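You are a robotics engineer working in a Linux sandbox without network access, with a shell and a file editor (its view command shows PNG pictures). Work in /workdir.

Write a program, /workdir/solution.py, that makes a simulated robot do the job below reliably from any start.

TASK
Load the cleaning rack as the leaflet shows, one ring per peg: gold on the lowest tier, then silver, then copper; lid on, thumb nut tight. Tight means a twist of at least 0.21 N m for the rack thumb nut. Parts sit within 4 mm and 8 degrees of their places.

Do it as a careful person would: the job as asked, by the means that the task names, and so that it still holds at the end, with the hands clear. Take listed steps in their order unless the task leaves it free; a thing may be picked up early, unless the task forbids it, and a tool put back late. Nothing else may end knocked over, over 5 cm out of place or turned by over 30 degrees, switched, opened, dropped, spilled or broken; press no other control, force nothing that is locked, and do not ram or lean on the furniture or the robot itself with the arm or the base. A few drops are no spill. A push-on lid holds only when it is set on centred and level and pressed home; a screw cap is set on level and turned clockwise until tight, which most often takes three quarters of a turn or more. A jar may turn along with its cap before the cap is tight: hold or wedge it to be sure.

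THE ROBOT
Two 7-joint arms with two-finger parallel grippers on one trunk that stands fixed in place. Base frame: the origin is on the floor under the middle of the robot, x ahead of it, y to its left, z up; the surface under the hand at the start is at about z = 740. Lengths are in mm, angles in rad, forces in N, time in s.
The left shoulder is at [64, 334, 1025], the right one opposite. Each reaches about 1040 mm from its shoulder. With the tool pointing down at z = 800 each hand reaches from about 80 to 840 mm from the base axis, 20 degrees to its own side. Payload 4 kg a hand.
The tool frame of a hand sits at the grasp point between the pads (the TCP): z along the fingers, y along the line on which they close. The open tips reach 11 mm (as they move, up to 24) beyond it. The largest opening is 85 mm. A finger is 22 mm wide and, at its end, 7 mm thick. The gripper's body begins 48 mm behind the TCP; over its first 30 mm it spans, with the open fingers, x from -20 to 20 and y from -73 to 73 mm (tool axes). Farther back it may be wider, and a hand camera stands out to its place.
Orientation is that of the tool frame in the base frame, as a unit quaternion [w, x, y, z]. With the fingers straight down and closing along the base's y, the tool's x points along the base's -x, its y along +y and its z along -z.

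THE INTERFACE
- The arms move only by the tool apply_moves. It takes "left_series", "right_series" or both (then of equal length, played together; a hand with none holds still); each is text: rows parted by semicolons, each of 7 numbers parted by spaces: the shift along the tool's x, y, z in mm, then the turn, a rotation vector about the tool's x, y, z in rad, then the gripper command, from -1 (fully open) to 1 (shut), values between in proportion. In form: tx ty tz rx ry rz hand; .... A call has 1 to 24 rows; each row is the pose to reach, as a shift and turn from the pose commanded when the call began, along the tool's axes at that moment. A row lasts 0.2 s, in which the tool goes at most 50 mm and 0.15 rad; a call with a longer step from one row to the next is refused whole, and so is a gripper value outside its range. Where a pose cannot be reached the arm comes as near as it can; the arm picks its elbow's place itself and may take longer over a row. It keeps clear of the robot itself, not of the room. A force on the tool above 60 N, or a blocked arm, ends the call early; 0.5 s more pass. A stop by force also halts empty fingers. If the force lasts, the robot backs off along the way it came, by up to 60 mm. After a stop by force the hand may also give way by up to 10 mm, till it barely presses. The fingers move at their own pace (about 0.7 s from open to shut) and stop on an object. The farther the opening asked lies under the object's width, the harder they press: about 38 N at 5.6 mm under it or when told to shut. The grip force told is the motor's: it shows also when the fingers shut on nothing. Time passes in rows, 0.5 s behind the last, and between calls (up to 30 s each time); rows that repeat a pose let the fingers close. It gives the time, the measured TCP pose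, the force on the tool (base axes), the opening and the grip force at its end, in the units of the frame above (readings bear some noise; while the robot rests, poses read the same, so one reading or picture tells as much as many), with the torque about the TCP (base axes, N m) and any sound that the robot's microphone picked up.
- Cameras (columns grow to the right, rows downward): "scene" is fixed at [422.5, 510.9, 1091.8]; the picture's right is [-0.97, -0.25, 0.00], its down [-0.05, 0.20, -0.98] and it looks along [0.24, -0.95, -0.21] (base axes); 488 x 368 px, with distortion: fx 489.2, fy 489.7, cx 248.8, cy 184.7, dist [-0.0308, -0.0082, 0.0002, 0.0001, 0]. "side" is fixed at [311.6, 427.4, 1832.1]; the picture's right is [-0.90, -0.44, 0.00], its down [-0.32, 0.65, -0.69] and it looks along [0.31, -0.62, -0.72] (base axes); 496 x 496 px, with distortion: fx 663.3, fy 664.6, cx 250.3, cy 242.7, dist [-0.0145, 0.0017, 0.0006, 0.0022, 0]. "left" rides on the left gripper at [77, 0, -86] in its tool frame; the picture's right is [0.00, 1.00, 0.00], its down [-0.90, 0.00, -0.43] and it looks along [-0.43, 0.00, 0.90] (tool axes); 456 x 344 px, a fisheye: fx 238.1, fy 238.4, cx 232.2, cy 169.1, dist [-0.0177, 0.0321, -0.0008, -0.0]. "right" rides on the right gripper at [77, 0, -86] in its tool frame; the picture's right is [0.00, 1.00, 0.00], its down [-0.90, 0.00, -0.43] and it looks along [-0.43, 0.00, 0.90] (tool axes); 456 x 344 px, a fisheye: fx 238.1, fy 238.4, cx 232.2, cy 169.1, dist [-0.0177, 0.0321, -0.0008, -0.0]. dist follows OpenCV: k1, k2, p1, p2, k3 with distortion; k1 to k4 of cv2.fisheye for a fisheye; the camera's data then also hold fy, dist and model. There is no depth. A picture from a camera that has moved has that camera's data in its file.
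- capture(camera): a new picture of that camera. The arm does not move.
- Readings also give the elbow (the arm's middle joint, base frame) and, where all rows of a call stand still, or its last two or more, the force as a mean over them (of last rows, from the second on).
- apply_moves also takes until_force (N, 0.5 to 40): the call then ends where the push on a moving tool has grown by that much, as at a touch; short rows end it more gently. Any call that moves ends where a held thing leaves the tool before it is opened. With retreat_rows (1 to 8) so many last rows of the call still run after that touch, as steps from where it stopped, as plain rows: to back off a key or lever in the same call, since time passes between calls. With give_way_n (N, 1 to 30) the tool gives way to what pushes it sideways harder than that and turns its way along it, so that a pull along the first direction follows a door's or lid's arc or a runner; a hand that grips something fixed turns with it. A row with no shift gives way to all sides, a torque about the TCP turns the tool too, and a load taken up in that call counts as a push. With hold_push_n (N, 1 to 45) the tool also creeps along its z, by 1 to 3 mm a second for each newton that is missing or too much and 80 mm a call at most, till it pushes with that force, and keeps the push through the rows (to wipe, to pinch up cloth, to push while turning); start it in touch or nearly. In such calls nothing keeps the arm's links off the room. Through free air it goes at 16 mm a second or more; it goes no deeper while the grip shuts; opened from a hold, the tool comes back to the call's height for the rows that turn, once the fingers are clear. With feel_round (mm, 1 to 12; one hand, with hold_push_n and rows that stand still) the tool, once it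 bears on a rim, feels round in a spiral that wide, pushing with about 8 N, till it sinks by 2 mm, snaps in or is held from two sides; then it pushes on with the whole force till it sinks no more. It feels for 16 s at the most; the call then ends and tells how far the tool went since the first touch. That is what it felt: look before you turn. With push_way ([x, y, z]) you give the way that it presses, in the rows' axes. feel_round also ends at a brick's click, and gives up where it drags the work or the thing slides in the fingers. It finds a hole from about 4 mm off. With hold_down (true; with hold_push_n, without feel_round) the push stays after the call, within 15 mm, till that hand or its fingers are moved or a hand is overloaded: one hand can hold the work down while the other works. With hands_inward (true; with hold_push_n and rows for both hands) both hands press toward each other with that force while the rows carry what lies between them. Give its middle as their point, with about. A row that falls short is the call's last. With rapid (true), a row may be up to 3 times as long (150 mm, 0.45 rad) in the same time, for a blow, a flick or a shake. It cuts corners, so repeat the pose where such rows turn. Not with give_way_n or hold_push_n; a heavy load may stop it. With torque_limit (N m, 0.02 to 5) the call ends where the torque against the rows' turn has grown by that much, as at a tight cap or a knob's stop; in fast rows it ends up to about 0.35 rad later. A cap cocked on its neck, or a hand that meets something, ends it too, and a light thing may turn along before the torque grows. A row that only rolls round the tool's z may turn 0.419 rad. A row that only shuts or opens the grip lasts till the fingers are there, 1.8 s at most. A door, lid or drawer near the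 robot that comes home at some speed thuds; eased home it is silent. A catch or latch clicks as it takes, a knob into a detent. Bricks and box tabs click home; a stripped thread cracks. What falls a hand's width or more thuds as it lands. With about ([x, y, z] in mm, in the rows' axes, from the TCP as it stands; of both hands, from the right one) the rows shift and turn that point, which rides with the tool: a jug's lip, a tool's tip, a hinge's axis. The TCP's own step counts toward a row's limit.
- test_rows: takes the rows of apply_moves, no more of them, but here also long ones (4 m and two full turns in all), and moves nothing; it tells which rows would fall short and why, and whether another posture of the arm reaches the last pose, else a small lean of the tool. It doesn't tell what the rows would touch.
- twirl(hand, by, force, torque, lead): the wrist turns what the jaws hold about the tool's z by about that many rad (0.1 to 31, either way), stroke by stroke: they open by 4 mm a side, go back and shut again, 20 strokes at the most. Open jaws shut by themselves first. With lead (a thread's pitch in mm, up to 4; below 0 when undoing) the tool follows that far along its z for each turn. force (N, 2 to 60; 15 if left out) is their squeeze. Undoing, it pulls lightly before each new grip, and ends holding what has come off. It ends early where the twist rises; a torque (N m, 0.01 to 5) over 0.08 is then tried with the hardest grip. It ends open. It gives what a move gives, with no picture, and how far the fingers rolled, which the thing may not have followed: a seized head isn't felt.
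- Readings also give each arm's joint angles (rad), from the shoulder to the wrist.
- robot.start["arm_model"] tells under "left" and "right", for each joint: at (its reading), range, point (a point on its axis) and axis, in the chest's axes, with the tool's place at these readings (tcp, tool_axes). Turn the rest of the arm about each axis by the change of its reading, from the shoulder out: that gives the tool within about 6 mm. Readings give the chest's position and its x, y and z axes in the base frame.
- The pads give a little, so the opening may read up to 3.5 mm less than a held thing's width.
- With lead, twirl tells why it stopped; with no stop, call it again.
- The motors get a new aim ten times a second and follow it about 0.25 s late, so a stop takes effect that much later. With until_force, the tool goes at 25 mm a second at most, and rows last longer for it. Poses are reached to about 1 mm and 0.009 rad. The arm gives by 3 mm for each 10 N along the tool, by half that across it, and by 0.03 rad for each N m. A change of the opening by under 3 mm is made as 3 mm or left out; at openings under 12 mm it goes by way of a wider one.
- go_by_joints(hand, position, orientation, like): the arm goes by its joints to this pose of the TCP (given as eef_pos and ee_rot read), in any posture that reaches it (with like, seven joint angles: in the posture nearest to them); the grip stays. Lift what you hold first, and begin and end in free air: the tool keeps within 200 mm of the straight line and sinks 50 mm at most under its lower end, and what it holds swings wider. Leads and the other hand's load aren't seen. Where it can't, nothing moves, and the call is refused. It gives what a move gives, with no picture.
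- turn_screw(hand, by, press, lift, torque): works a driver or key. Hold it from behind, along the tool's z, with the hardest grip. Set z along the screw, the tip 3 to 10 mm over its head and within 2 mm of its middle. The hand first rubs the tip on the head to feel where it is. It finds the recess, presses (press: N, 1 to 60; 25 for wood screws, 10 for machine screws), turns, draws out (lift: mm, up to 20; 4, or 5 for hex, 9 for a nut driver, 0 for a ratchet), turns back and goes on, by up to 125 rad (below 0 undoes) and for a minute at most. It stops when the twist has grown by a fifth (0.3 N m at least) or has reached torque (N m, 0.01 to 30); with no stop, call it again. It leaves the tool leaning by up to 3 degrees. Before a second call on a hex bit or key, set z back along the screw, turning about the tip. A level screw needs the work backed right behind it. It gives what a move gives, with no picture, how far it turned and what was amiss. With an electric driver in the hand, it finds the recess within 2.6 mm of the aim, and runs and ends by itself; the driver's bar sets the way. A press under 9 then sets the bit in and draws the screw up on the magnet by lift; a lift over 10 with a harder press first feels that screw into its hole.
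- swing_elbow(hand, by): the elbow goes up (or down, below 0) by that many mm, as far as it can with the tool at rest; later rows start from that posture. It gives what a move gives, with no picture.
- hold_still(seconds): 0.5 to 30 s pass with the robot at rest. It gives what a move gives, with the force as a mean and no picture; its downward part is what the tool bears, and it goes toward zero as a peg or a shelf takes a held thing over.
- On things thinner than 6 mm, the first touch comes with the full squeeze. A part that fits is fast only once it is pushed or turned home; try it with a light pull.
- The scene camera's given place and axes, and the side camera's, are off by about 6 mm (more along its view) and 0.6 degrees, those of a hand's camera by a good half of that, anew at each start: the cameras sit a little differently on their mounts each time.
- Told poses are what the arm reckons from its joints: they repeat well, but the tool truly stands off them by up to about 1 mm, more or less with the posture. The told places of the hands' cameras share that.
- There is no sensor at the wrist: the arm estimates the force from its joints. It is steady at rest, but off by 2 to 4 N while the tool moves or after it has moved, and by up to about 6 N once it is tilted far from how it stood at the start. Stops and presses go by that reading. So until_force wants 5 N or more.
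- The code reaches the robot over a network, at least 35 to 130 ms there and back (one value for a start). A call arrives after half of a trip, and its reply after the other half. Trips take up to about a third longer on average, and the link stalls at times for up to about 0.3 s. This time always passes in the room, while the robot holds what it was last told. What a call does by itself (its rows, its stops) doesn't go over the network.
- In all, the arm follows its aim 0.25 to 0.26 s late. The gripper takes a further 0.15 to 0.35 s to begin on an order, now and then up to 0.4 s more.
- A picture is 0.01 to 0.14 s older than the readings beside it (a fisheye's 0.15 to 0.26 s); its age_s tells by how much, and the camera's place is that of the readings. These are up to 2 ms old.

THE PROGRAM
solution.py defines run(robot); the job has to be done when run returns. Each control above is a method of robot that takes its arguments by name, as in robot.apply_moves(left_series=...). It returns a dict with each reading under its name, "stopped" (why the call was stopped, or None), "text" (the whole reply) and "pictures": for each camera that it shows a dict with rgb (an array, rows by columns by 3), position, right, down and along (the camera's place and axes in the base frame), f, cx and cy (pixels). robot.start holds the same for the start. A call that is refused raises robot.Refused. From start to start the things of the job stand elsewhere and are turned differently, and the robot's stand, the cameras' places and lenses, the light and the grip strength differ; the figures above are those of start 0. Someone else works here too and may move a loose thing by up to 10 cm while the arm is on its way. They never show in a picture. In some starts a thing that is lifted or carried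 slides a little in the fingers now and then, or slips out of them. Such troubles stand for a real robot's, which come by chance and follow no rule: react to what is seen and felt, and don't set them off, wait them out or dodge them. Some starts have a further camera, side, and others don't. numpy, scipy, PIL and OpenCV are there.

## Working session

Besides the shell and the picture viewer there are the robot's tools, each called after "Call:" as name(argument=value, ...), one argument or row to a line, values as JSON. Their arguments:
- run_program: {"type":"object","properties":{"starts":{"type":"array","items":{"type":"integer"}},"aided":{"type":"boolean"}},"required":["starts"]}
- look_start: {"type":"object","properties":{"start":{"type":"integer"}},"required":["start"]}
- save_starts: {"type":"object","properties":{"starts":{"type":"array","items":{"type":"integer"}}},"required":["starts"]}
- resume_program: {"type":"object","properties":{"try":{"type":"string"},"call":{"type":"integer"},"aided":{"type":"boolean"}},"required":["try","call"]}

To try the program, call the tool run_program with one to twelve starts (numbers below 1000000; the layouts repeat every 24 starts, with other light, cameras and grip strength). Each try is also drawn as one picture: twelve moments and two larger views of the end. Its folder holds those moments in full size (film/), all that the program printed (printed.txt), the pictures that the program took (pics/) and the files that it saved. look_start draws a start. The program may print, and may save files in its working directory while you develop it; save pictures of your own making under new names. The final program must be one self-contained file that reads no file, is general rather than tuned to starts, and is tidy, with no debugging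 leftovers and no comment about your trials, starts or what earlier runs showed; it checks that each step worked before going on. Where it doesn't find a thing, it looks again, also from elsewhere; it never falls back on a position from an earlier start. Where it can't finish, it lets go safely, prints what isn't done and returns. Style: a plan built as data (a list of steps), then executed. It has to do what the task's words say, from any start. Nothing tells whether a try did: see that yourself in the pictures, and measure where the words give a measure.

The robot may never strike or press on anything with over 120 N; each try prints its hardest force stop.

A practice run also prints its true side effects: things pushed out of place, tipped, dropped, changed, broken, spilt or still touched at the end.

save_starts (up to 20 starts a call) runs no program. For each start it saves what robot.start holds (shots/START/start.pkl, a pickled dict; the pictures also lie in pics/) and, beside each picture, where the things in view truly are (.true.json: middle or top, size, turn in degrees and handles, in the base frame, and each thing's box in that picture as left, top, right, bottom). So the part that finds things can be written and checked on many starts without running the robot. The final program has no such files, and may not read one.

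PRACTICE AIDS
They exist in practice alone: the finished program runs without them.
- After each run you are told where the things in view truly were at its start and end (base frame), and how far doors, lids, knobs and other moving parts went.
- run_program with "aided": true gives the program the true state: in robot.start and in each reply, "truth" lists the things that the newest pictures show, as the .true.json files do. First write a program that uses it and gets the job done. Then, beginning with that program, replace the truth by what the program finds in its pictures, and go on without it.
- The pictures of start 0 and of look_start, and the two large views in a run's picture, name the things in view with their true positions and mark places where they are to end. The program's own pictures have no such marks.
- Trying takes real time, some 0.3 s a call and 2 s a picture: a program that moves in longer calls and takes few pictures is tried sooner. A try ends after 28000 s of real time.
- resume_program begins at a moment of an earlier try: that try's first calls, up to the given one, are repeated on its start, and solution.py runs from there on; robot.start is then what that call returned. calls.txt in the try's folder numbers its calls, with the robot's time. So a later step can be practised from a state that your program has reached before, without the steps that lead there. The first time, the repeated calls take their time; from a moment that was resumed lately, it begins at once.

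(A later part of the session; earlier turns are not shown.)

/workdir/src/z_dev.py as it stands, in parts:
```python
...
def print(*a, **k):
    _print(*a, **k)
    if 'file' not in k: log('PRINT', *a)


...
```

```bash
cd /workdir; cmp solution.py versions_final_b.py && cmp solution.py runs/062_start397500/solution.py && echo same; ls runs | tail -13; ls runs/062_start397500 runs/062_start397500/film; cat tools/pics.py; for d in runs/062_start*; do echo "$d: $(tr '\n' '|' < $d/printed.txt)"; done
```

```text
same
061_start205931
062_start233113
062_start280499
062_start383632
062_start397500
062_start418392
062_start450829
062_start505507
062_start601646
062_start617381
062_start834700
062_start935873
062_start962634
runs/062_start397500:
calls.txt
film
film.png
pics
printed.txt
solution.py

runs/062_start397500/film:
00_0s.png
01_42s.png
02_79s.png
03_125s.png
04_188s.png
05_245s.png
06_341s.png
07_428s.png
08_592s.png
09_820s.png
10_911s.png
11_1010s.png
"""pics.py RUN from_call to_call : right-camera pictures of an untraced run"""
import sys,glob,cv2,json,numpy as np
r='runs/'+sys.argv[1]; a,b=int(sys.argv[2]),int(sys.argv[3])
caps=[(int(l.split()[0]),l.split()[1]) for l in open(r+'/calls.txt') if 'capture' in l]
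F=sorted(glob.glob(r+'/pics/*_right.png'))[1:]
ims=[]
for (c,t),f in zip(caps,F):
    if a<=c<=b:
        im=cv2.imread(f); j=json.load(open(f[:-3]+'json')); cv2.putText(im,'%d %ss %s'%(c,t,np.round(j['position']).astype(int)),(5,335),0,0.55,(0,255,255),2); ims.append(cv2.resize(im,None,fx=.7,fy=.7,interpolation=cv2.INTER_AREA))
while len(ims)%4: ims.append(ims[0]*0)
cv2.imwrite('view/m.png',np.vstack([np.hstack(ims[i:i+4]) for i in range(0,len(ims),4)]))
runs/062_start233113: The rack is loaded and the nut took 0.30 N m.|
runs/062_start280499: The rack is loaded and the nut took 0.30 N m.|
runs/062_start383632: The rack is loaded and the nut took 0.30 N m.|
runs/062_start397500: tier 2 on the rod: not yet (the tier is not where it was)|The rack is loaded and the nut took 0.33 N m.|
runs/062_start418392: thumb nut on the rod: not yet (the rack is not where it was)|The rack is loaded and the nut took 0.32 N m.|
runs/062_start450829: The rack is loaded and the nut took 0.28 N m.|
runs/062_start505507: The rack is loaded and the nut took 0.33 N m.|
runs/062_start601646: The rack is loaded and the nut took 0.31 N m.|
runs/062_start617381: The rack is loaded and the nut took 0.26 N m.|
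runs/062_start834700: The rack is loaded and the nut took 0.32 N m.|
runs/062_start935873: The rack is loaded and the nut took 0.35 N m.|
runs/062_start962634: The rack is loaded and the nut took 0.29 N m.|
```

View /workdir/runs/062_start397500/film.png

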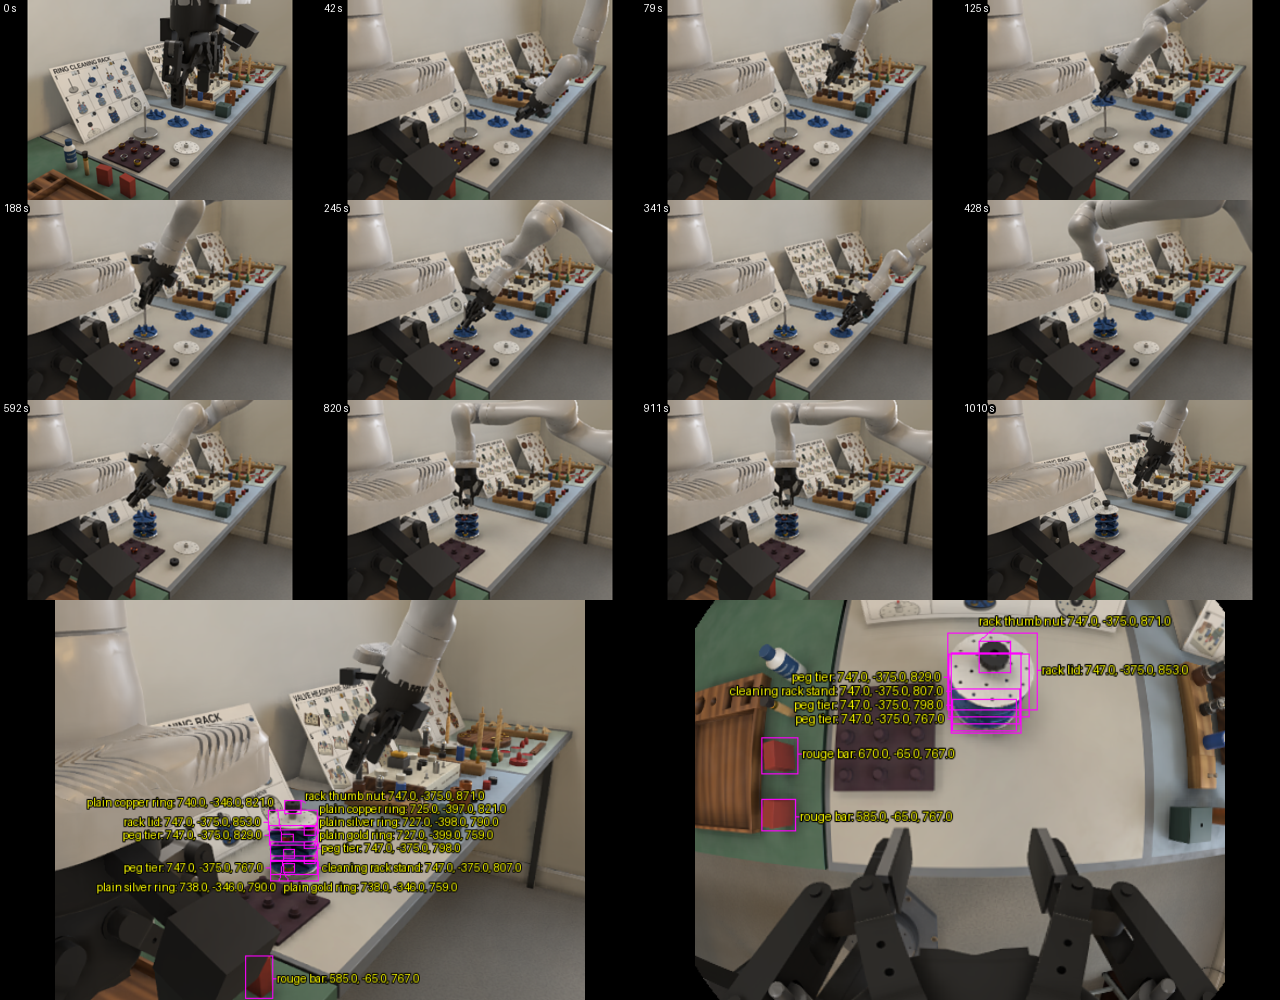

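```bash
cd /workdir; python3 tools/pics.py 062_start397500 225 275; cp view/m.png view/m1.png; awk '$1>=325 && $1<=385' runs/062_start418392/calls.txt | cut -c1-70 | grep -n "go_by\|capture" | head -30; python3 tools/pics.py 062_start418392 335 385
```

```text
6:330 616.9 s capture
8:332 618.8 s capture
16:340 634.2 s capture
27:351 652.1 s capture
30:354 657.5 s go_by_joints
32:356 659.8 s capture
34:358 662.9 s capture
36:360 665.9 s capture
38:362 668.4 s capture
40:364 670.9 s capture
42:366 673.4 s capture
44:368 676.7 s capture
46:370 679.7 s capture
57:381 699.4 s capture
59:383 701.7 s capture
```

View /workdir/view/m1.png

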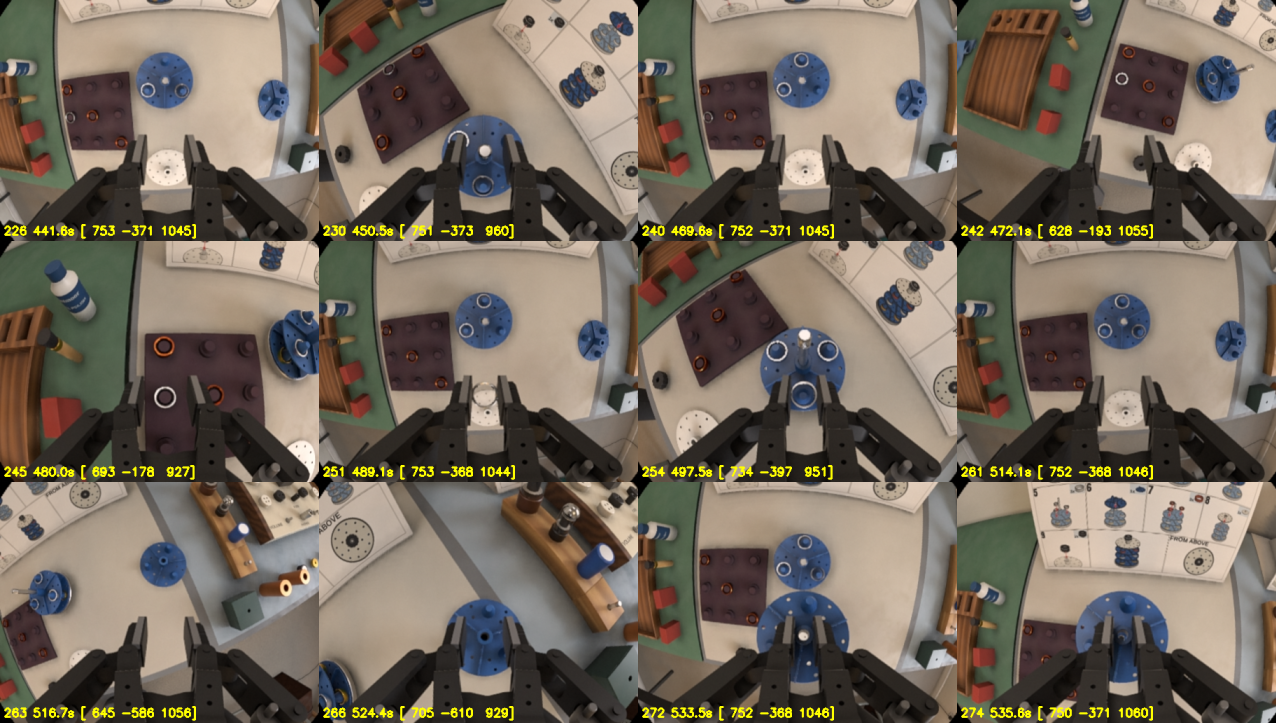

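View /workdir/view/m.png

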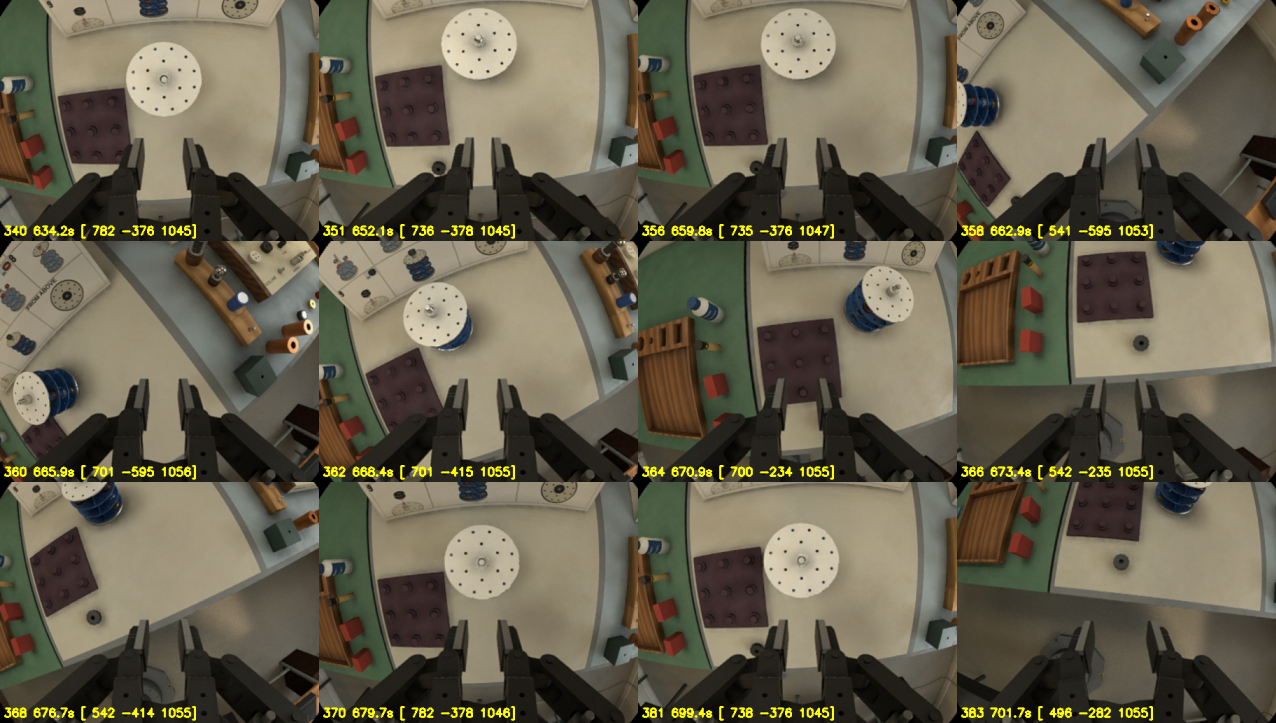

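```bash
cd /workdir; awk '$1>=340 && $1<=352' runs/062_start418392/calls.txt | cut -c1-260; echo; awk '$1>=370 && $1<=381' runs/062_start418392/calls.txt | cut -c1-260; echo; grep -h "left the tool" runs/062_start*/calls.txt | head; head -3 runs/062_start418392/calls.txt | cut -c1-300
```

```text
340 634.2 s capture
341 635.8 s apply_moves
342 637.6 s apply_moves
343 639.7 s apply_moves
344 641.7 s apply_moves
345 643.2 s apply_moves
346 644.9 s apply_moves
347 647.4 s apply_moves
348 649.2 s apply_moves
349 650.3 s apply_moves
350 652.1 s apply_moves
351 652.1 s capture
352 653.6 s apply_moves

370 679.7 s capture
371 681.4 s apply_moves
372 683.2 s apply_moves
373 685.4 s apply_moves
374 687.3 s apply_moves
375 688.8 s apply_moves
376 692.1 s apply_moves
377 694.7 s apply_moves
378 696.4 s apply_moves
379 697.6 s apply_moves
380 699.3 s apply_moves
381 699.4 s capture

1 2.5 s apply_moves
2 5.0 s apply_moves
3 14.7 s go_by_joints
```

```bash
cd /workdir; cat > solution.py <<'E'
def run(robot):
    s = robot.start
    print(s.get('stopped'), s['right_eef_pos'], s['right_gripper_width'], s['right_contact_force'])
    print(s.get('text', '')[:600])
E
```

```text
(no output)
```

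Call:
resume_program(
  try="062_start418392",
  call=346,
)

```text
start 418392: the program ran to its end; ended at 645 s after 0 calls; force stops 0; side effects: none; picture: runs/063_start418392/film.png
truly, at the start (base frame, mm): cleaning rack stand middle [784.0, -379.0, 807.0], turned 85.0 degrees; peg tier middle [579.0, -580.0, 756.0], turned -89.0 degrees; plain gold ring middle [640.0, -178.0, 760.0], turned -90.0 degrees; plain gold ring middle [696.0, -282.0, 760.0], turned -88.0 degrees; plain gold ring middle [750.0, -230.0, 760.0], turned -90.0 degrees; peg tier middle [705.0, -545.0, 756.0], turned -65.0 degrees; plain silver ring middle [640.0, -230.0, 760.0], turned -90.0 degrees; plain silver ring middle [695.0, -178.0, 760.0], turned -90.0 degrees; plain silver ring middle [750.0, -282.0, 760.0], turned -90.0 degrees; peg tier middle [820.0, -545.0, 756.0], turned -40.0 degrees; plain copper ring middle [640.0, -282.0, 760.0], turned -90.0 degrees; plain copper ring middle [695.0, -230.0, 760.0], turned -90.0 degrees; plain copper ring middle [750.0, -178.0, 760.0], turned -90.0 degrees; rack lid middle [635.0, -384.0, 749.0], turned 94.0 degrees; rack thumb nut middle [568.0, -275.0, 749.0], turned -124.0 degrees; rouge bar middle [585.0, -65.0, 767.0], turned -96.0 degrees
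truly, at the end (base frame, mm): cleaning rack stand middle [785.0, -377.0, 807.0], turned 85.0 degrees; peg tier middle [785.0, -377.0, 829.0], turned -153.0 degrees; plain gold ring middle [817.0, -380.0, 759.0], turned 88.0 degrees; plain gold ring middle [767.0, -402.0, 759.0], turned -35.0 degrees; plain gold ring middle [772.0, -349.0, 759.0], turned -154.0 degrees; peg tier middle [785.0, -377.0, 798.0], turned -154.0 degrees; plain silver ring middle [773.0, -349.0, 790.0], turned 160.0 degrees; plain silver ring middle [817.0, -379.0, 790.0], turned 41.0 degrees; plain silver ring middle [769.0, -403.0, 790.0], turned -34.0 degrees; peg tier middle [786.0, -377.0, 767.0], turned 86.0 degrees; plain copper ring middle [772.0, -350.0, 821.0], turned 158.0 degrees; plain copper ring middle [817.0, -379.0, 821.0], turned 43.0 degrees; plain copper ring middle [769.0, -404.0, 821.0], turned -79.0 degrees; rack lid middle [786.0, -377.0, 853.0], turned 87.0 degrees; rack thumb nut middle [568.0, -275.0, 749.0], turned -124.0 degrees; rack leaflet middle [989.0, -395.0, 873.0], turned -90.0 degrees
stopped in row 6 (right hand): the held thing left the tool; the commanded pose is now the measured one [768.4, -377.6, 904.9] 0.0 [-0.6, 0.2, -0.2]
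clock: 644.9
left_eef_pos: [369.3, 279.7, 1029.5]
left_ee_rot: [0.0, 0.001, 1.0, 0.0]
left_contact_force: [0.0, -0.4, -0.5]
left_moment: [0.1, 0.07, -0.03]
left_gripper_width: 85.0
left_gripper_force: 0.1
left_joint angles: [0.175, 0.042, 0.019, 1.874, -0.002, 1.225, 2.988]
left_elbow: [78.1, 331.9, 1445.0]
right_eef_pos: [768.4, -377.6, 904.9]
right_ee_rot: [0.011, 0.939, -0.028, 0.344]
right_contact_force: [-0.6, 0.2, -0.2]
right_moment: [-0.09, 0.13, -0.03]
right_gripper_width: 0.0
right_gripper_force: 24.7
right_joint angles: [0.023, 0.702, 0.154, 1.583, -0.546, 0.185, 0.503]
right_elbow:
```

```bash
cd /workdir; cp versions_final_b.py solution.py; cmp solution.py runs/062_start397500/solution.py && echo restored
```

```text
restored
```

Call:
run_program(
  starts=[209062,223343,410762,976964,784359,943377,216003,253053,429511,613278,234034,245288],
)

```text
start 209062: the program ran to its end; ended at 949 s after 493 calls; force stops 0; side effects: none; picture: runs/064_start209062/film.png
truly, at the start (base frame, mm): cleaning rack stand middle [771.0, -348.0, 807.0], turned 54.0 degrees; peg tier middle [554.0, -510.0, 756.0], turned -104.0 degrees; plain gold ring middle [640.0, -128.0, 760.0], turned -90.0 degrees; plain gold ring middle [695.0, -232.0, 760.0], turned -90.0 degrees; plain gold ring middle [749.0, -181.0, 760.0], turned -86.0 degrees; peg tier middle [681.0, -508.0, 756.0], turned -80.0 degrees; plain silver ring middle [640.0, -180.0, 760.0], turned -90.0 degrees; plain silver ring middle [695.0, -127.0, 760.0], turned -85.0 degrees; plain silver ring middle [750.0, -232.0, 760.0], turned -90.0 degrees; peg tier middle [813.0, -520.0, 756.0], turned -35.0 degrees; plain copper ring middle [640.0, -232.0, 760.0], turned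 -90.0 degrees; plain copper ring middle [695.0, -181.0, 760.0], turned -87.0 degrees; plain copper ring middle [750.0, -128.0, 760.0], turned -90.0 degrees; rack lid middle [585.0, -378.0, 749.0], turned 150.0 degrees; rack thumb nut middle [532.0, -201.0, 749.0], turned -17.0 degrees; transformer cover middle [565.0, -670.0, 766.0], turned -90.0 degrees
truly, at the end (base frame, mm): cleaning rack stand middle [742.0, -341.0, 807.0], turned 64.0 degrees; peg tier middle [742.0, -340.0, 829.0], turned -155.0 degrees; plain gold ring middle [731.0, -369.0, 759.0], turned -69.0 degrees; plain gold ring middle [723.0, -316.0, 759.0], turned -140.0 degrees; plain gold ring middle [774.0, -335.0, 759.0], turned 102.0 degrees; peg tier middle [742.0, -340.0, 798.0], turned -154.0 degrees; plain silver ring middle [773.0, -341.0, 790.0], turned 38.0 degrees; plain silver ring middle [724.0, -367.0, 790.0], turned -26.0 degrees; plain silver ring middle [728.0, -313.0, 790.0], turned -156.0 degrees; peg tier middle [742.0, -340.0, 767.0], turned -141.0 degrees; plain copper ring middle [774.0, -342.0, 821.0], turned 38.0 degrees; plain copper ring middle [730.0, -312.0, 821.0], turned 160.0 degrees; plain copper ring middle [724.0, -366.0, 821.0], turned -81.0 degrees; rack lid middle [742.0, -341.0, 853.0], turned 145.0 degrees; rack thumb nut middle [742.0, -341.0, 871.0], turned -60.0 degrees; transformer cover middle [565.0, -670.0, 766.0], turned -90.0 degrees
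camera calibrated: not yet (the tier is not where it was)
The rack is loaded and the nut took 0.28 N m.

start 223343: the program ran to its end; ended at 985 s after 513 calls; force stops 0; side effects: none; picture: runs/064_start223343/film.png
truly, at the start (base frame, mm): cleaning rack stand middle [776.0, -344.0, 807.0], turned -90.0 degrees; peg tier middle [552.0, -505.0, 756.0], turned 139.0 degrees; plain gold ring middle [640.0, -128.0, 760.0], turned -90.0 degrees; plain gold ring middle [695.0, -232.0, 760.0], turned -90.0 degrees; plain gold ring middle [751.0, -180.0, 760.0], turned -89.0 degrees; peg tier middle [699.0, -497.0, 756.0], turned -67.0 degrees; plain silver ring middle [639.0, -180.0, 760.0], turned -89.0 degrees; plain silver ring middle [695.0, -128.0, 760.0], turned -90.0 degrees; plain silver ring middle [750.0, -232.0, 760.0], turned -90.0 degrees; peg tier middle [820.0, -495.0, 756.0], turned -40.0 degrees; plain copper ring middle [641.0, -233.0, 760.0], turned -92.0 degrees; plain copper ring middle [695.0, -180.0, 760.0], turned -90.0 degrees; plain copper ring middle [750.0, -128.0, 760.0], turned -90.0 degrees; rack lid middle [653.0, -348.0, 749.0], turned -77.0 degrees; rack thumb nut middle [577.0, -248.0, 749.0], turned -73.0 degrees; rouge bar middle [585.0, -15.0, 767.0], turned -96.0 degrees
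truly, at the end (base frame, mm): cleaning rack stand middle [743.0, -350.0, 807.0], turned -90.0 degrees; peg tier middle [742.0, -350.0, 829.0], turned -31.0 degrees; plain gold ring middle [774.0, -352.0, 759.0], turned 41.0 degrees; plain gold ring middle [727.0, -378.0, 759.0], turned -37.0 degrees; plain gold ring middle [727.0, -324.0, 759.0], turned 163.0 degrees; peg tier middle [743.0, -351.0, 798.0], turned 90.0 degrees; plain silver ring middle [774.0, -351.0, 790.0], turned 42.0 degrees; plain silver ring middle [727.0, -324.0, 790.0], turned 163.0 degrees; plain silver ring middle [726.0, -377.0, 790.0], turned -32.0 degrees; peg tier middle [743.0, -351.0, 767.0], turned 90.0 degrees; plain copper ring middle [726.0, -376.0, 821.0], turned -83.0 degrees; plain copper ring middle [774.0, -352.0, 821.0], turned 44.0 degrees; plain copper ring middle [728.0, -323.0, 821.0], turned 163.0 degrees; rack lid middle [743.0, -351.0, 853.0], turned -92.0 degrees; rack thumb nut middle [743.0, -350.0, 871.0], turned -118.0 degrees; transformer cover middle [565.0, -670.0, 766.0], turned -90.0 degrees
camera calibrated: not yet (the tier is not where it was)
The rack is loaded and the nut took 0.33 N m.

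start 410762: the program ran to its end; ended at 897 s after 461 calls; force stops 0; side effects: none; picture: runs/064_start410762/film.png
truly, at the start (base frame, mm): cleaning rack stand middle [742.0, -329.0, 807.0], turned 141.0 degrees; peg tier middle [555.0, -467.0, 756.0], turned -62.0 degrees; plain gold ring middle [640.0, -128.0, 760.0], turned -90.0 degrees; plain gold ring middle [695.0, -232.0, 760.0], turned -90.0 degrees; plain gold ring middle [749.0, -179.0, 760.0], turned -86.0 degrees; peg tier middle [689.0, -506.0, 756.0], turned -73.0 degrees; plain silver ring middle [640.0, -180.0, 760.0], turned -90.0 degrees; plain silver ring middle [695.0, -128.0, 760.0], turned -90.0 degrees; plain silver ring middle [750.0, -232.0, 760.0], turned -90.0 degrees; peg tier middle [820.0, -495.0, 756.0], turned -40.0 degrees; plain copper ring middle [640.0, -232.0, 760.0], turned -90.0 degrees; plain copper ring middle [695.0, -180.0, 760.0], turned -90.0 degrees; plain copper ring middle [750.0, -128.0, 760.0], turned -90.0 degrees; rack lid middle [568.0, -323.0, 749.0], turned 22.0 degrees; rack thumb nut middle [556.0, -207.0, 749.0], turned 140.0 degrees; transformer cover middle [565.0, -670.0, 766.0], turned -90.0 degrees
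truly, at the end (base frame, mm): cleaning rack stand middle [741.0, -341.0, 807.0], turned 136.0 degrees; peg tier middle [741.0, -341.0, 829.0], turned -156.0 degrees; plain gold ring middle [724.0, -366.0, 759.0], turned -82.0 degrees; plain gold ring middle [728.0, -312.0, 759.0], turned -157.0 degrees; plain gold ring middle [773.0, -343.0, 759.0], turned 87.0 degrees; peg tier middle [741.0, -341.0, 798.0], turned -155.0 degrees; plain silver ring middle [724.0, -367.0, 790.0], turned -83.0 degrees; plain silver ring middle [728.0, -314.0, 790.0], turned 157.0 degrees; plain silver ring middle [773.0, -344.0, 790.0], turned 127.0 degrees; peg tier middle [742.0, -341.0, 767.0], turned -154.0 degrees; plain copper ring middle [772.0, -344.0, 821.0], turned 37.0 degrees; plain copper ring middle [722.0, -367.0, 821.0], turned -84.0 degrees; plain copper ring middle [729.0, -314.0, 821.0], turned 158.0 degrees; rack lid middle [741.0, -341.0, 853.0], turned 23.0 degrees; rack thumb nut middle [741.0, -341.0, 871.0], turned 98.0 degrees; transformer cover middle [565.0, -670.0, 766.0], turned -90.0 degrees
The rack is loaded and the nut took 0.33 N m.

start 976964: the program ran to its end; ended at 971 s after 496 calls; force stops 0; side effects: none; picture: runs/064_start976964/film.png
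truly, at the start (base frame, mm): cleaning rack stand middle [772.0, -447.0, 807.0], turned -108.0 degrees; peg tier middle [576.0, -623.0, 756.0], turned 6.0 degrees; plain gold ring middle [640.0, -228.0, 760.0], turned -90.0 degrees; plain gold ring middle [695.0, -332.0, 760.0], turned -90.0 degrees; plain gold ring middle [750.0, -280.0, 760.0], turned -90.0 degrees; peg tier middle [705.0, -595.0, 756.0], turned -65.0 degrees; plain silver ring middle [640.0, -280.0, 760.0], turned -90.0 degrees; plain silver ring middle [695.0, -228.0, 760.0], turned -90.0 degrees; plain silver ring middle [750.0, -332.0, 760.0], turned -90.0 degrees; peg tier middle [820.0, -595.0, 756.0], turned -40.0 degrees; plain copper ring middle [640.0, -332.0, 760.0], turned -90.0 degrees; plain copper ring middle [695.0, -280.0, 760.0], turned -90.0 degrees; plain copper ring middle [750.0, -228.0, 760.0], turned -90.0 degrees; rack lid middle [633.0, -448.0, 749.0], turned 149.0 degrees; rack thumb nut middle [552.0, -277.0, 749.0], turned -99.0 degrees; transformer cover middle [565.0, -770.0, 766.0], turned -90.0 degrees
truly, at the end (base frame, mm): cleaning rack stand middle [738.0, -443.0, 807.0], turned -101.0 degrees; peg tier middle [738.0, -443.0, 829.0], turned -41.0 degrees; plain gold ring middle [769.0, -446.0, 759.0], turned 92.0 degrees; plain gold ring middle [724.0, -417.0, 759.0], turned -152.0 degrees; plain gold ring middle [722.0, -470.0, 759.0], turned -32.0 degrees; peg tier middle [738.0, -443.0, 798.0], turned -161.0 degrees; plain silver ring middle [718.0, -466.0, 790.0], turned -38.0 degrees; plain silver ring middle [769.0, -448.0, 790.0], turned 80.0 degrees; plain silver ring middle [728.0, -414.0, 790.0], turned -162.0 degrees; peg tier middle [739.0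, -443.0, 767.0], turned 88.0 degrees; plain copper ring middle [729.0, -414.0, 821.0], turned 151.0 degrees; plain copper ring middle [718.0, -466.0, 821.0], turned -86.0 degrees; plain copper ring middle [770.0, -449.0, 821.0], turned 36.0 degrees; rack lid middle [738.0, -443.0, 853.0], turned 140.0 degrees; rack thumb nut middle [738.0, -443.0, 871.0], turned -138.0 degrees; rouge bar middle [585.0, -115.0, 767.0], turned -96.0 degrees
tier 1 on the rod: not yet (no loose tier can be taken)
The rack is loaded and the nut took 0.31 N m.

start 784359: the program ran to its end; ended at 941 s after 478 calls; force stops 0; side effects: none; picture: runs/064_start784359/film.png
truly, at the start (base frame, mm): cleaning rack stand middle [743.0, -402.0, 807.0], turned -65.0 degrees; peg tier middle [558.0, -532.0, 756.0], turned 14.0 degrees; plain gold ring middle [640.0, -178.0, 760.0], turned -90.0 degrees; plain gold ring middle [695.0, -282.0, 760.0], turned -86.0 degrees; plain gold ring middle [750.0, -230.0, 760.0], turned -90.0 degrees; peg tier middle [690.0, -552.0, 756.0], turned -73.0 degrees; plain silver ring middle [640.0, -230.0, 760.0], turned -90.0 degrees; plain silver ring middle [695.0, -178.0, 760.0], turned -90.0 degrees; plain silver ring middle [750.0, -282.0, 760.0], turned -90.0 degrees; peg tier middle [820.0, -545.0, 756.0], turned -40.0 degrees; plain copper ring middle [640.0, -282.0, 760.0], turned -90.0 degrees; plain copper ring middle [695.0, -230.0, 760.0], turned -90.0 degrees; plain copper ring middle [749.0, -178.0, 760.0], turned -95.0 degrees; rack lid middle [558.0, -380.0, 749.0], turned 156.0 degrees; rack thumb nut middle [528.0, -172.0, 749.0], turned 179.0 degrees; transformer cover middle [565.0, -720.0, 766.0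], turned -90.0 degrees
truly, at the end (base frame, mm): cleaning rack stand middle [746.0, -399.0, 807.0], turned -75.0 degrees; peg tier middle [745.0, -400.0, 829.0], turned -45.0 degrees; plain gold ring middle [722.0, -419.0, 759.0], turned -97.0 degrees; plain gold ring middle [775.0, -409.0, 759.0], turned 72.0 degrees; plain gold ring middle [739.0, -369.0, 759.0], turned -167.0 degrees; peg tier middle [745.0, -399.0, 767.0], turned 72.0 degrees; plain silver ring middle [739.0, -370.0, 790.0], turned -164.0 degrees; plain silver ring middle [776.0, -408.0, 790.0], turned 80.0 degrees; plain silver ring middle [723.0, -421.0, 790.0], turned -47.0 degrees; peg tier middle [746.0, -400.0, 798.0], turned -167.0 degrees; plain copper ring middle [736.0, -369.0, 821.0], turned 147.0 degrees; plain copper ring middle [775.0, -408.0, 821.0], turned 30.0 degrees; plain copper ring middle [724.0, -422.0, 821.0], turned -53.0 degrees; rack lid middle [745.0, -399.0, 853.0], turned 135.0 degrees; rack thumb nut middle [746.0, -399.0, 871.0], turned 124.0 degrees; rouge bar middle [585.0, -65.0, 767.0], turned -96.0 degrees
The rack is loaded and the nut took 0.33 N m.

start 943377: the program ran to its end; ended at 920 s after 482 calls; force stops 0; side effects: none; picture: runs/064_start943377/film.png
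truly, at the start (base frame, mm): cleaning rack stand middle [757.0, -442.0, 807.0], turned 154.0 degrees; peg tier middle [561.0, -591.0, 756.0], turned -94.0 degrees; plain gold ring middle [640.0, -228.0, 760.0], turned -90.0 degrees; plain gold ring middle [695.0, -332.0, 760.0], turned -90.0 degrees; plain gold ring middle [750.0, -280.0, 760.0], turned -90.0 degrees; peg tier middle [690.0, -603.0, 756.0], turned -69.0 degrees; plain silver ring middle [640.0, -280.0, 760.0], turned -90.0 degrees; plain silver ring middle [695.0, -228.0, 760.0], turned -90.0 degrees; plain silver ring middle [750.0, -332.0, 760.0], turned -90.0 degrees; peg tier middle [820.0, -595.0, 756.0], turned -40.0 degrees; plain copper ring middle [640.0, -332.0, 760.0], turned -90.0 degrees; plain copper ring middle [695.0, -280.0, 760.0], turned -90.0 degrees; plain copper ring middle [750.0, -228.0, 760.0], turned -90.0 degrees; rack lid middle [564.0, -417.0, 749.0], turned -10.0 degrees; rack thumb nut middle [550.0, -308.0, 749.0], turned -71.0 degrees; rouge bar middle [585.0, -115.0, 767.0], turned -96.0 degrees
truly, at the end (base frame, mm): cleaning rack stand middle [733.0, -445.0, 807.0], turned 150.0 degrees; peg tier middle [733.0, -446.0, 829.0], turned -161.0 degrees; plain gold ring middle [764.0, -452.0, 759.0], turned 28.0 degrees; plain gold ring middle [725.0, -415.0, 759.0], turned -170.0 degrees; plain gold ring middle [712.0, -468.0, 759.0], turned -43.0 degrees; peg tier middle [734.0, -445.0, 798.0], turned -162.0 degrees; plain silver ring middle [765.0, -453.0, 790.0], turned 80.0 degrees; plain silver ring middle [724.0, -416.0, 790.0], turned -159.0 degrees; plain silver ring middle [712.0, -468.0, 790.0], turned -46.0 degrees; peg tier middle [734.0,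 -445.0, 767.0], turned -163.0 degrees; plain copper ring middle [713.0, -470.0, 821.0], turned -91.0 degrees; plain copper ring middle [722.0, -417.0, 821.0], turned 153.0 degrees; plain copper ring middle [764.0, -453.0, 821.0], turned 80.0 degrees; rack lid middle [733.0, -446.0, 853.0], turned -42.0 degrees; rack thumb nut middle [733.0, -445.0, 871.0], turned -110.0 degrees; rouge bar middle [585.0, -115.0, 767.0], turned -96.0 degrees
The rack is loaded and the nut took 0.27 N m.

start 216003: the program ran to its end; ended at 1317 s after 906 calls; force stops 0; side effects: none; picture: runs/064_start216003/film.png
truly, at the start (base frame, mm): cleaning rack stand middle [714.0, -352.0, 807.0], turned -75.0 degrees; peg tier middle [567.0, -548.0, 756.0], turned 100.0 degrees; plain gold ring middle [640.0, -128.0, 760.0], turned -90.0 degrees; plain gold ring middle [695.0, -232.0, 760.0], turned -90.0 degrees; plain gold ring middle [750.0, -180.0, 760.0], turned -90.0 degrees; peg tier middle [705.0, -495.0, 756.0], turned -65.0 degrees; plain silver ring middle [640.0, -180.0, 760.0], turned -90.0 degrees; plain silver ring middle [695.0, -128.0, 760.0], turned -90.0 degrees; plain silver ring middle [750.0, -232.0, 760.0], turned -90.0 degrees; peg tier middle [820.0, -495.0, 756.0], turned -40.0 degrees; plain copper ring middle [640.0, -232.0, 760.0], turned -90.0 degrees; plain copper ring middle [695.0, -180.0, 760.0], turned -90.0 degrees; plain copper ring middle [750.0, -128.0, 760.0], turned -90.0 degrees; rack lid middle [585.0, -341.0, 749.0], turned -96.0 degrees; rack thumb nut middle [575.0, -237.0, 749.0], turned -109.0 degrees; rouge bar middle [585.0, -15.0, 767.0], turned -96.0 degrees
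truly, at the end (base frame, mm): cleaning rack stand middle [729.0, -351.0, 807.0], turned -178.0 degrees; peg tier middle [729.0, -351.0, 829.0], turned -135.0 degrees; plain gold ring middle [759.0, -342.0, 759.0], turned 55.0 degrees; plain gold ring middle [707.0, -328.0, 759.0], turned -134.0 degrees; plain gold ring middle [722.0, -382.0, 759.0], turned -61.0 degrees; peg tier middle [729.0, -351.0, 767.0], turned 105.0 degrees; plain silver ring middle [758.0, -343.0, 790.0], turned 60.0 degrees; plain silver ring middle [707.0, -330.0, 790.0], turned -135.0 degrees; plain silver ring middle [721.0, -381.0, 790.0], turned -10.0 degrees; peg tier middle [729.0, -351.0, 798.0], turned 104.0 degrees; plain copper ring middle [721.0, -381.0, 821.0], turned -59.0 degrees; plain copper ring middle [706.0, -329.0, 821.0], turned -180.0 degrees; plain copper ring middle [758.0, -342.0, 821.0], turned 60.0 degrees; rack lid middle [729.0, -351.0, 853.0], turned 165.0 degrees; rack thumb nut middle [729.0, -351.0, 871.0], turned 98.0 degrees; transformer cover middle [565.0, -670.0, 766.0], turned -90.0 degrees
thumb nut tight: not yet (the check failed)
The rack is loaded and the nut took 0.26 N m.

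start 253053: the program ran to its end; ended at 929 s after 482 calls; force stops 0; side effects: none; picture: runs/064_start253053/film.png
truly, at the start (base frame, mm): cleaning rack stand middle [763.0, -345.0, 807.0], turned -150.0 degrees; peg tier middle [583.0, -482.0, 756.0], turned 0.0 degrees; plain gold ring middle [639.0, -127.0, 760.0], turned -86.0 degrees; plain gold ring middle [695.0, -232.0, 760.0], turned -90.0 degrees; plain gold ring middle [750.0, -180.0, 760.0], turned -90.0 degrees; peg tier middle [705.0, -495.0, 756.0], turned -65.0 degrees; plain silver ring middle [640.0, -180.0, 760.0], turned -90.0 degrees; plain silver ring middle [695.0, -128.0, 760.0], turned -90.0 degrees; plain silver ring middle [750.0, -232.0, 760.0], turned -90.0 degrees; peg tier middle [820.0, -495.0, 756.0], turned -40.0 degrees; plain copper ring middle [640.0, -232.0, 760.0], turned -90.0 degrees; plain copper ring middle [695.0, -180.0, 760.0], turned -90.0 degrees; plain copper ring middle [750.0, -128.0, 760.0], turned -90.0 degrees; rack lid middle [532.0, -121.0, 749.0], turned -170.0 degrees; rack thumb nut middle [651.0, -307.0, 749.0], turned -121.0 degrees; transformer cover middle [565.0, -670.0, 766.0], turned -90.0 degrees
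truly, at the end (base frame, mm): cleaning rack stand middle [739.0, -346.0, 807.0], turned -148.0 degrees; peg tier middle [739.0, -347.0, 829.0], turned 91.0 degrees; plain gold ring middle [724.0, -374.0, 759.0], turned -74.0 degrees; plain gold ring middle [723.0, -320.0, 759.0], turned -151.0 degrees; plain gold ring middle [771.0, -344.0, 759.0], turned 46.0 degrees; peg tier middle [738.0, -346.0, 798.0], turned -148.0 degrees; plain silver ring middle [724.0, -374.0, 790.0], turned -77.0 degrees; plain silver ring middle [770.0, -345.0, 790.0], turned 46.0 degrees; plain silver ring middle [722.0, -319.0, 790.0], turned -147.0 degrees; peg tier middle [739.0, -346.0, 767.0], turned -148.0 degrees; plain copper ring middle [723.0, -320.0, 821.0], turned 161.0 degrees; plain copper ring middle [724.0, -373.0, 821.0], turned -75.0 degrees; plain copper ring middle [770.0, -347.0, 821.0], turned 44.0 degrees; rack lid middle [739.0, -347.0, 853.0], turned 150.0 degrees; rack thumb nut middle [739.0, -346.0, 871.0], turned -152.0 degrees; transformer cover middle [565.0, -670.0, 766.0], turned -90.0 degrees
camera calibrated: not yet (the tier is not where it was)
The rack is loaded and the nut took 0.32 N m.

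start 429511: the program ran to its end; ended at 1275 s after 863 calls; force stops 0; side effects: none; picture: runs/064_start429511/film.png
truly, at the start (base frame, mm): cleaning rack stand middle [676.0, -356.0, 807.0], turned -100.0 degrees; peg tier middle [556.0, -538.0, 756.0], turned -142.0 degrees; plain gold ring middle [640.0, -128.0, 760.0], turned -90.0 degrees; plain gold ring middle [695.0, -232.0, 760.0], turned -90.0 degrees; plain gold ring middle [749.0, -180.0, 760.0], turned -121.0 degrees; peg tier middle [692.0, -487.0, 756.0], turned -72.0 degrees; plain silver ring middle [640.0, -180.0, 760.0], turned -90.0 degrees; plain silver ring middle [695.0, -128.0, 760.0], turned -90.0 degrees; plain silver ring middle [750.0, -232.0, 760.0], turned -90.0 degrees; peg tier middle [820.0, -495.0, 756.0], turned -40.0 degrees; plain copper ring middle [640.0, -232.0, 760.0], turned -90.0 degrees; plain copper ring middle [695.0, -180.0, 760.0], turned -90.0 degrees; plain copper ring middle [750.0, -130.0, 760.0], turned -99.0 degrees; rack lid middle [539.0, -341.0, 749.0], turned 19.0 degrees; rack thumb nut middle [841.0, -263.0, 749.0], turned -113.0 degrees; rouge bar middle [585.0, -15.0, 767.0], turned -96.0 degrees
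truly, at the end (base frame, mm): cleaning rack stand middle [680.0, -358.0, 807.0], turned -122.0 degrees; peg tier middle [681.0, -359.0, 829.0], turned 62.0 degrees; plain gold ring middle [678.0, -327.0, 759.0], turned 137.0 degrees; plain gold ring middle [710.0, -371.0, 759.0], turned 63.0 degrees; plain gold ring middle [656.0, -377.0, 759.0], turned -88.0 degrees; peg tier middle [681.0, -358.0, 767.0], turned -175.0 degrees; plain silver ring middle [679.0, -328.0, 790.0], turned -176.0 degrees; plain silver ring middle [656.0, -376.0, 790.0], turned -56.0 degrees; plain silver ring middle [709.0, -372.0, 790.0], turned 69.0 degrees; peg tier middle [681.0, -358.0, 798.0], turned -176.0 degrees; plain copper ring middle [709.0, -374.0, 821.0], turned 63.0 degrees; plain copper ring middle [680.0, -329.0, 821.0], turned 138.0 degrees; plain copper ring middle [655.0, -375.0, 821.0], turned -116.0 degrees; rack lid middle [681.0, -359.0, 853.0], turned 2.0 degrees; rack thumb nut middle [680.0, -358.0, 871.0], turned -167.0 degrees; transformer cover middle [565.0, -670.0, 766.0], turned -90.0 degrees
thumb nut tight: not yet (the check failed)
thumb nut tight: not yet (the check failed)
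The rack is loaded and the nut took 0.22 N m.

start 613278: the program ran to its end; ended at 929 s after 494 calls; force stops 0; side effects: none; picture: runs/064_start613278/film.png
truly, at the start (base frame, mm): cleaning rack stand middle [725.0, -393.0, 807.0], turned -107.0 degrees; peg tier middle [528.0, -530.0, 756.0], turned -77.0 degrees; plain gold ring middle [640.0, -178.0, 760.0], turned -90.0 degrees; plain gold ring middle [695.0, -282.0, 760.0], turned -90.0 degrees; plain gold ring middle [750.0, -230.0, 760.0], turned -90.0 degrees; peg tier middle [671.0, -532.0, 756.0], turned -80.0 degrees; plain silver ring middle [640.0, -230.0, 760.0], turned -90.0 degrees; plain silver ring middle [695.0, -178.0, 760.0], turned -90.0 degrees; plain silver ring middle [750.0, -282.0, 760.0], turned -90.0 degrees; peg tier middle [815.0, -589.0, 756.0], turned -29.0 degrees; plain copper ring middle [640.0, -282.0, 760.0], turned -90.0 degrees; plain copper ring middle [695.0, -230.0, 760.0], turned -90.0 degrees; plain copper ring middle [750.0, -178.0, 760.0], turned -90.0 degrees; rack lid middle [583.0, -386.0, 749.0], turned -61.0 degrees; rack thumb nut middle [829.0, -292.0, 749.0], turned -67.0 degrees; rouge bar middle [585.0, -65.0, 767.0], turned -96.0 degrees
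truly, at the end (base frame, mm): cleaning rack stand middle [726.0, -395.0, 807.0], turned -111.0 degrees; peg tier middle [725.0, -395.0, 829.0], turned 79.0 degrees; plain gold ring middle [757.0, -401.0, 759.0], turned 86.0 degrees; plain gold ring middle [714.0, -366.0, 759.0], turned -166.0 degrees; plain gold ring middle [707.0, -419.0, 759.0], turned -86.0 degrees; peg tier middle [726.0, -395.0, 767.0], turned 81.0 degrees; plain silver ring middle [706.0, -419.0, 790.0], turned -87.0 degrees; plain silver ring middle [756.0, -401.0, 790.0], turned 89.0 degrees; plain silver ring middle [715.0, -366.0, 790.0], turned -115.0 degrees; peg tier middle [725.0, -395.0, 798.0], turned 79.0 degrees; plain copper ring middle [715.0, -367.0, 821.0], turned 142.0 degrees; plain copper ring middle [705.0, -418.0, 821.0], turned -86.0 degrees; plain copper ring middle [756.0, -402.0, 821.0], turned 73.0 degrees; rack lid middle [725.0, -395.0, 853.0], turned -41.0 degrees; rack thumb nut middle [726.0, -395.0, 871.0], turned -87.0 degrees; rouge bar middle [585.0, -65.0, 767.0], turned -96.0 degrees
The rack is loaded and the nut took 0.32 N m.

start 234034: the program ran to its end; ended at 930 s after 491 calls; force stops 0; side effects: none; picture: runs/064_start234034/film.png
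truly, at the start (base frame, mm): cleaning rack stand middle [722.0, -375.0, 807.0], turned -140.0 degrees; peg tier middle [560.0, -605.0, 756.0], turned 54.0 degrees; plain gold ring middle [640.0, -178.0, 760.0], turned -90.0 degrees; plain gold ring middle [695.0, -282.0, 760.0], turned -90.0 degrees; plain gold ring middle [750.0, -230.0, 760.0], turned -90.0 degrees; peg tier middle [705.0, -545.0, 756.0], turned -65.0 degrees; plain silver ring middle [640.0, -230.0, 760.0], turned -90.0 degrees; plain silver ring middle [695.0, -178.0, 760.0], turned -90.0 degrees; plain silver ring middle [750.0, -282.0, 760.0], turned -90.0 degrees; peg tier middle [820.0, -545.0, 756.0], turned -40.0 degrees; plain copper ring middle [640.0, -282.0, 760.0], turned -90.0 degrees; plain copper ring middle [695.0, -230.0, 760.0], turned -90.0 degrees; plain copper ring middle [750.0, -178.0, 760.0], turned -90.0 degrees; rack lid middle [587.0, -404.0, 749.0], turned -96.0 degrees; rack thumb nut middle [547.0, -273.0, 749.0], turned -131.0 degrees; rouge bar middle [585.0, -65.0, 767.0], turned -96.0 degrees
truly, at the end (base frame, mm): cleaning rack stand middle [732.0, -380.0, 807.0], turned -151.0 degrees; peg tier middle [732.0, -381.0, 798.0], turned -47.0 degrees; plain gold ring middle [725.0, -351.0, 759.0], turned -164.0 degrees; plain gold ring middle [763.0, -390.0, 759.0], turned 69.0 degrees; plain gold ring middle [710.0, -401.0, 759.0], turned -45.0 degrees; peg tier middle [733.0, -381.0, 767.0], turned -167.0 degrees; plain silver ring middle [725.0, -350.0, 790.0], turned -159.0 degrees; plain silver ring middle [763.0, -390.0, 790.0], turned 79.0 degrees; plain silver ring middle [709.0, -402.0, 790.0], turned -1.0 degrees; peg tier middle [733.0, -381.0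, 829.0], turned -166.0 degrees; plain copper ring middle [711.0, -402.0, 821.0], turned -43.0 degrees; plain copper ring middle [763.0, -390.0, 821.0], turned 30.0 degrees; plain copper ring middle [725.0, -351.0, 821.0], turned -166.0 degrees; rack lid middle [732.0, -381.0, 853.0], turned -106.0 degrees; rack thumb nut middle [732.0, -380.0, 871.0], turned -176.0 degrees; rouge bar middle [585.0, -65.0, 767.0], turned -96.0 degrees
tier 3 on the rod: not yet (the tier is not where it was)
The rack is loaded and the nut took 0.28 N m.

start 245288: the program ran to its end; ended at 925 s after 457 calls; force stops 0; side effects: none; picture: runs/064_start245288/film.png
truly, at the start (base frame, mm): cleaning rack stand middle [707.0, -356.0, 807.0], turned 9.0 degrees; peg tier middle [567.0, -422.0, 756.0], turned -119.0 degrees; plain gold ring middle [640.0, -128.0, 760.0], turned -90.0 degrees; plain gold ring middle [695.0, -232.0, 760.0], turned -90.0 degrees; plain gold ring middle [750.0, -180.0, 760.0], turned -90.0 degrees; peg tier middle [705.0, -495.0, 756.0], turned -65.0 degrees; plain silver ring middle [640.0, -180.0, 760.0], turned -90.0 degrees; plain silver ring middle [695.0, -128.0, 760.0], turned -90.0 degrees; plain silver ring middle [750.0, -232.0, 760.0], turned -90.0 degrees; peg tier middle [820.0, -495.0, 756.0], turned -40.0 degrees; plain copper ring middle [640.0, -232.0, 760.0], turned -90.0 degrees; plain copper ring middle [695.0, -181.0, 760.0], turned -72.0 degrees; plain copper ring middle [750.0, -128.0, 760.0], turned -90.0 degrees; rack lid middle [542.0, -262.0, 749.0], turned 155.0 degrees; rack thumb nut middle [819.0, -264.0, 749.0], turned 101.0 degrees; transformer cover middle [565.0, -670.0, 766.0], turned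 -90.0 degrees
truly, at the end (base frame, mm): cleaning rack stand middle [713.0, -356.0, 807.0], turned 7.0 degrees; peg tier middle [713.0, -356.0, 798.0], turned 84.0 degrees; plain gold ring middle [746.0, -359.0, 759.0], turned 38.0 degrees; plain gold ring middle [700.0, -328.0, 759.0], turned -157.0 degrees; plain gold ring middle [696.0, -382.0, 759.0], turned -81.0 degrees; peg tier middle [713.0, -356.0, 767.0], turned 85.0 degrees; plain silver ring middle [700.0, -329.0, 790.0], turned 156.0 degrees; plain silver ring middle [695.0, -380.0, 790.0], turned -35.0 degrees; plain silver ring middle [745.0, -358.0, 790.0], turned 93.0 degrees; peg tier middle [713.0, -356.0, 829.0], turned -156.0 degrees; plain copper ring middle [695.0, -382.0, 821.0], turned -86.0 degrees; plain copper ring middle [745.0, -359.0, 821.0], turned 54.0 degrees; plain copper ring middle [700.0, -328.0, 821.0], turned 158.0 degrees; rack lid middle [713.0, -356.0, 853.0], turned 144.0 degrees; rack thumb nut middle [713.0, -356.0, 871.0], turned 103.0 degrees; transformer cover middle [565.0, -670.0, 766.0], turned -90.0 degrees
The rack is loaded and the nut took 0.33 N m.
```

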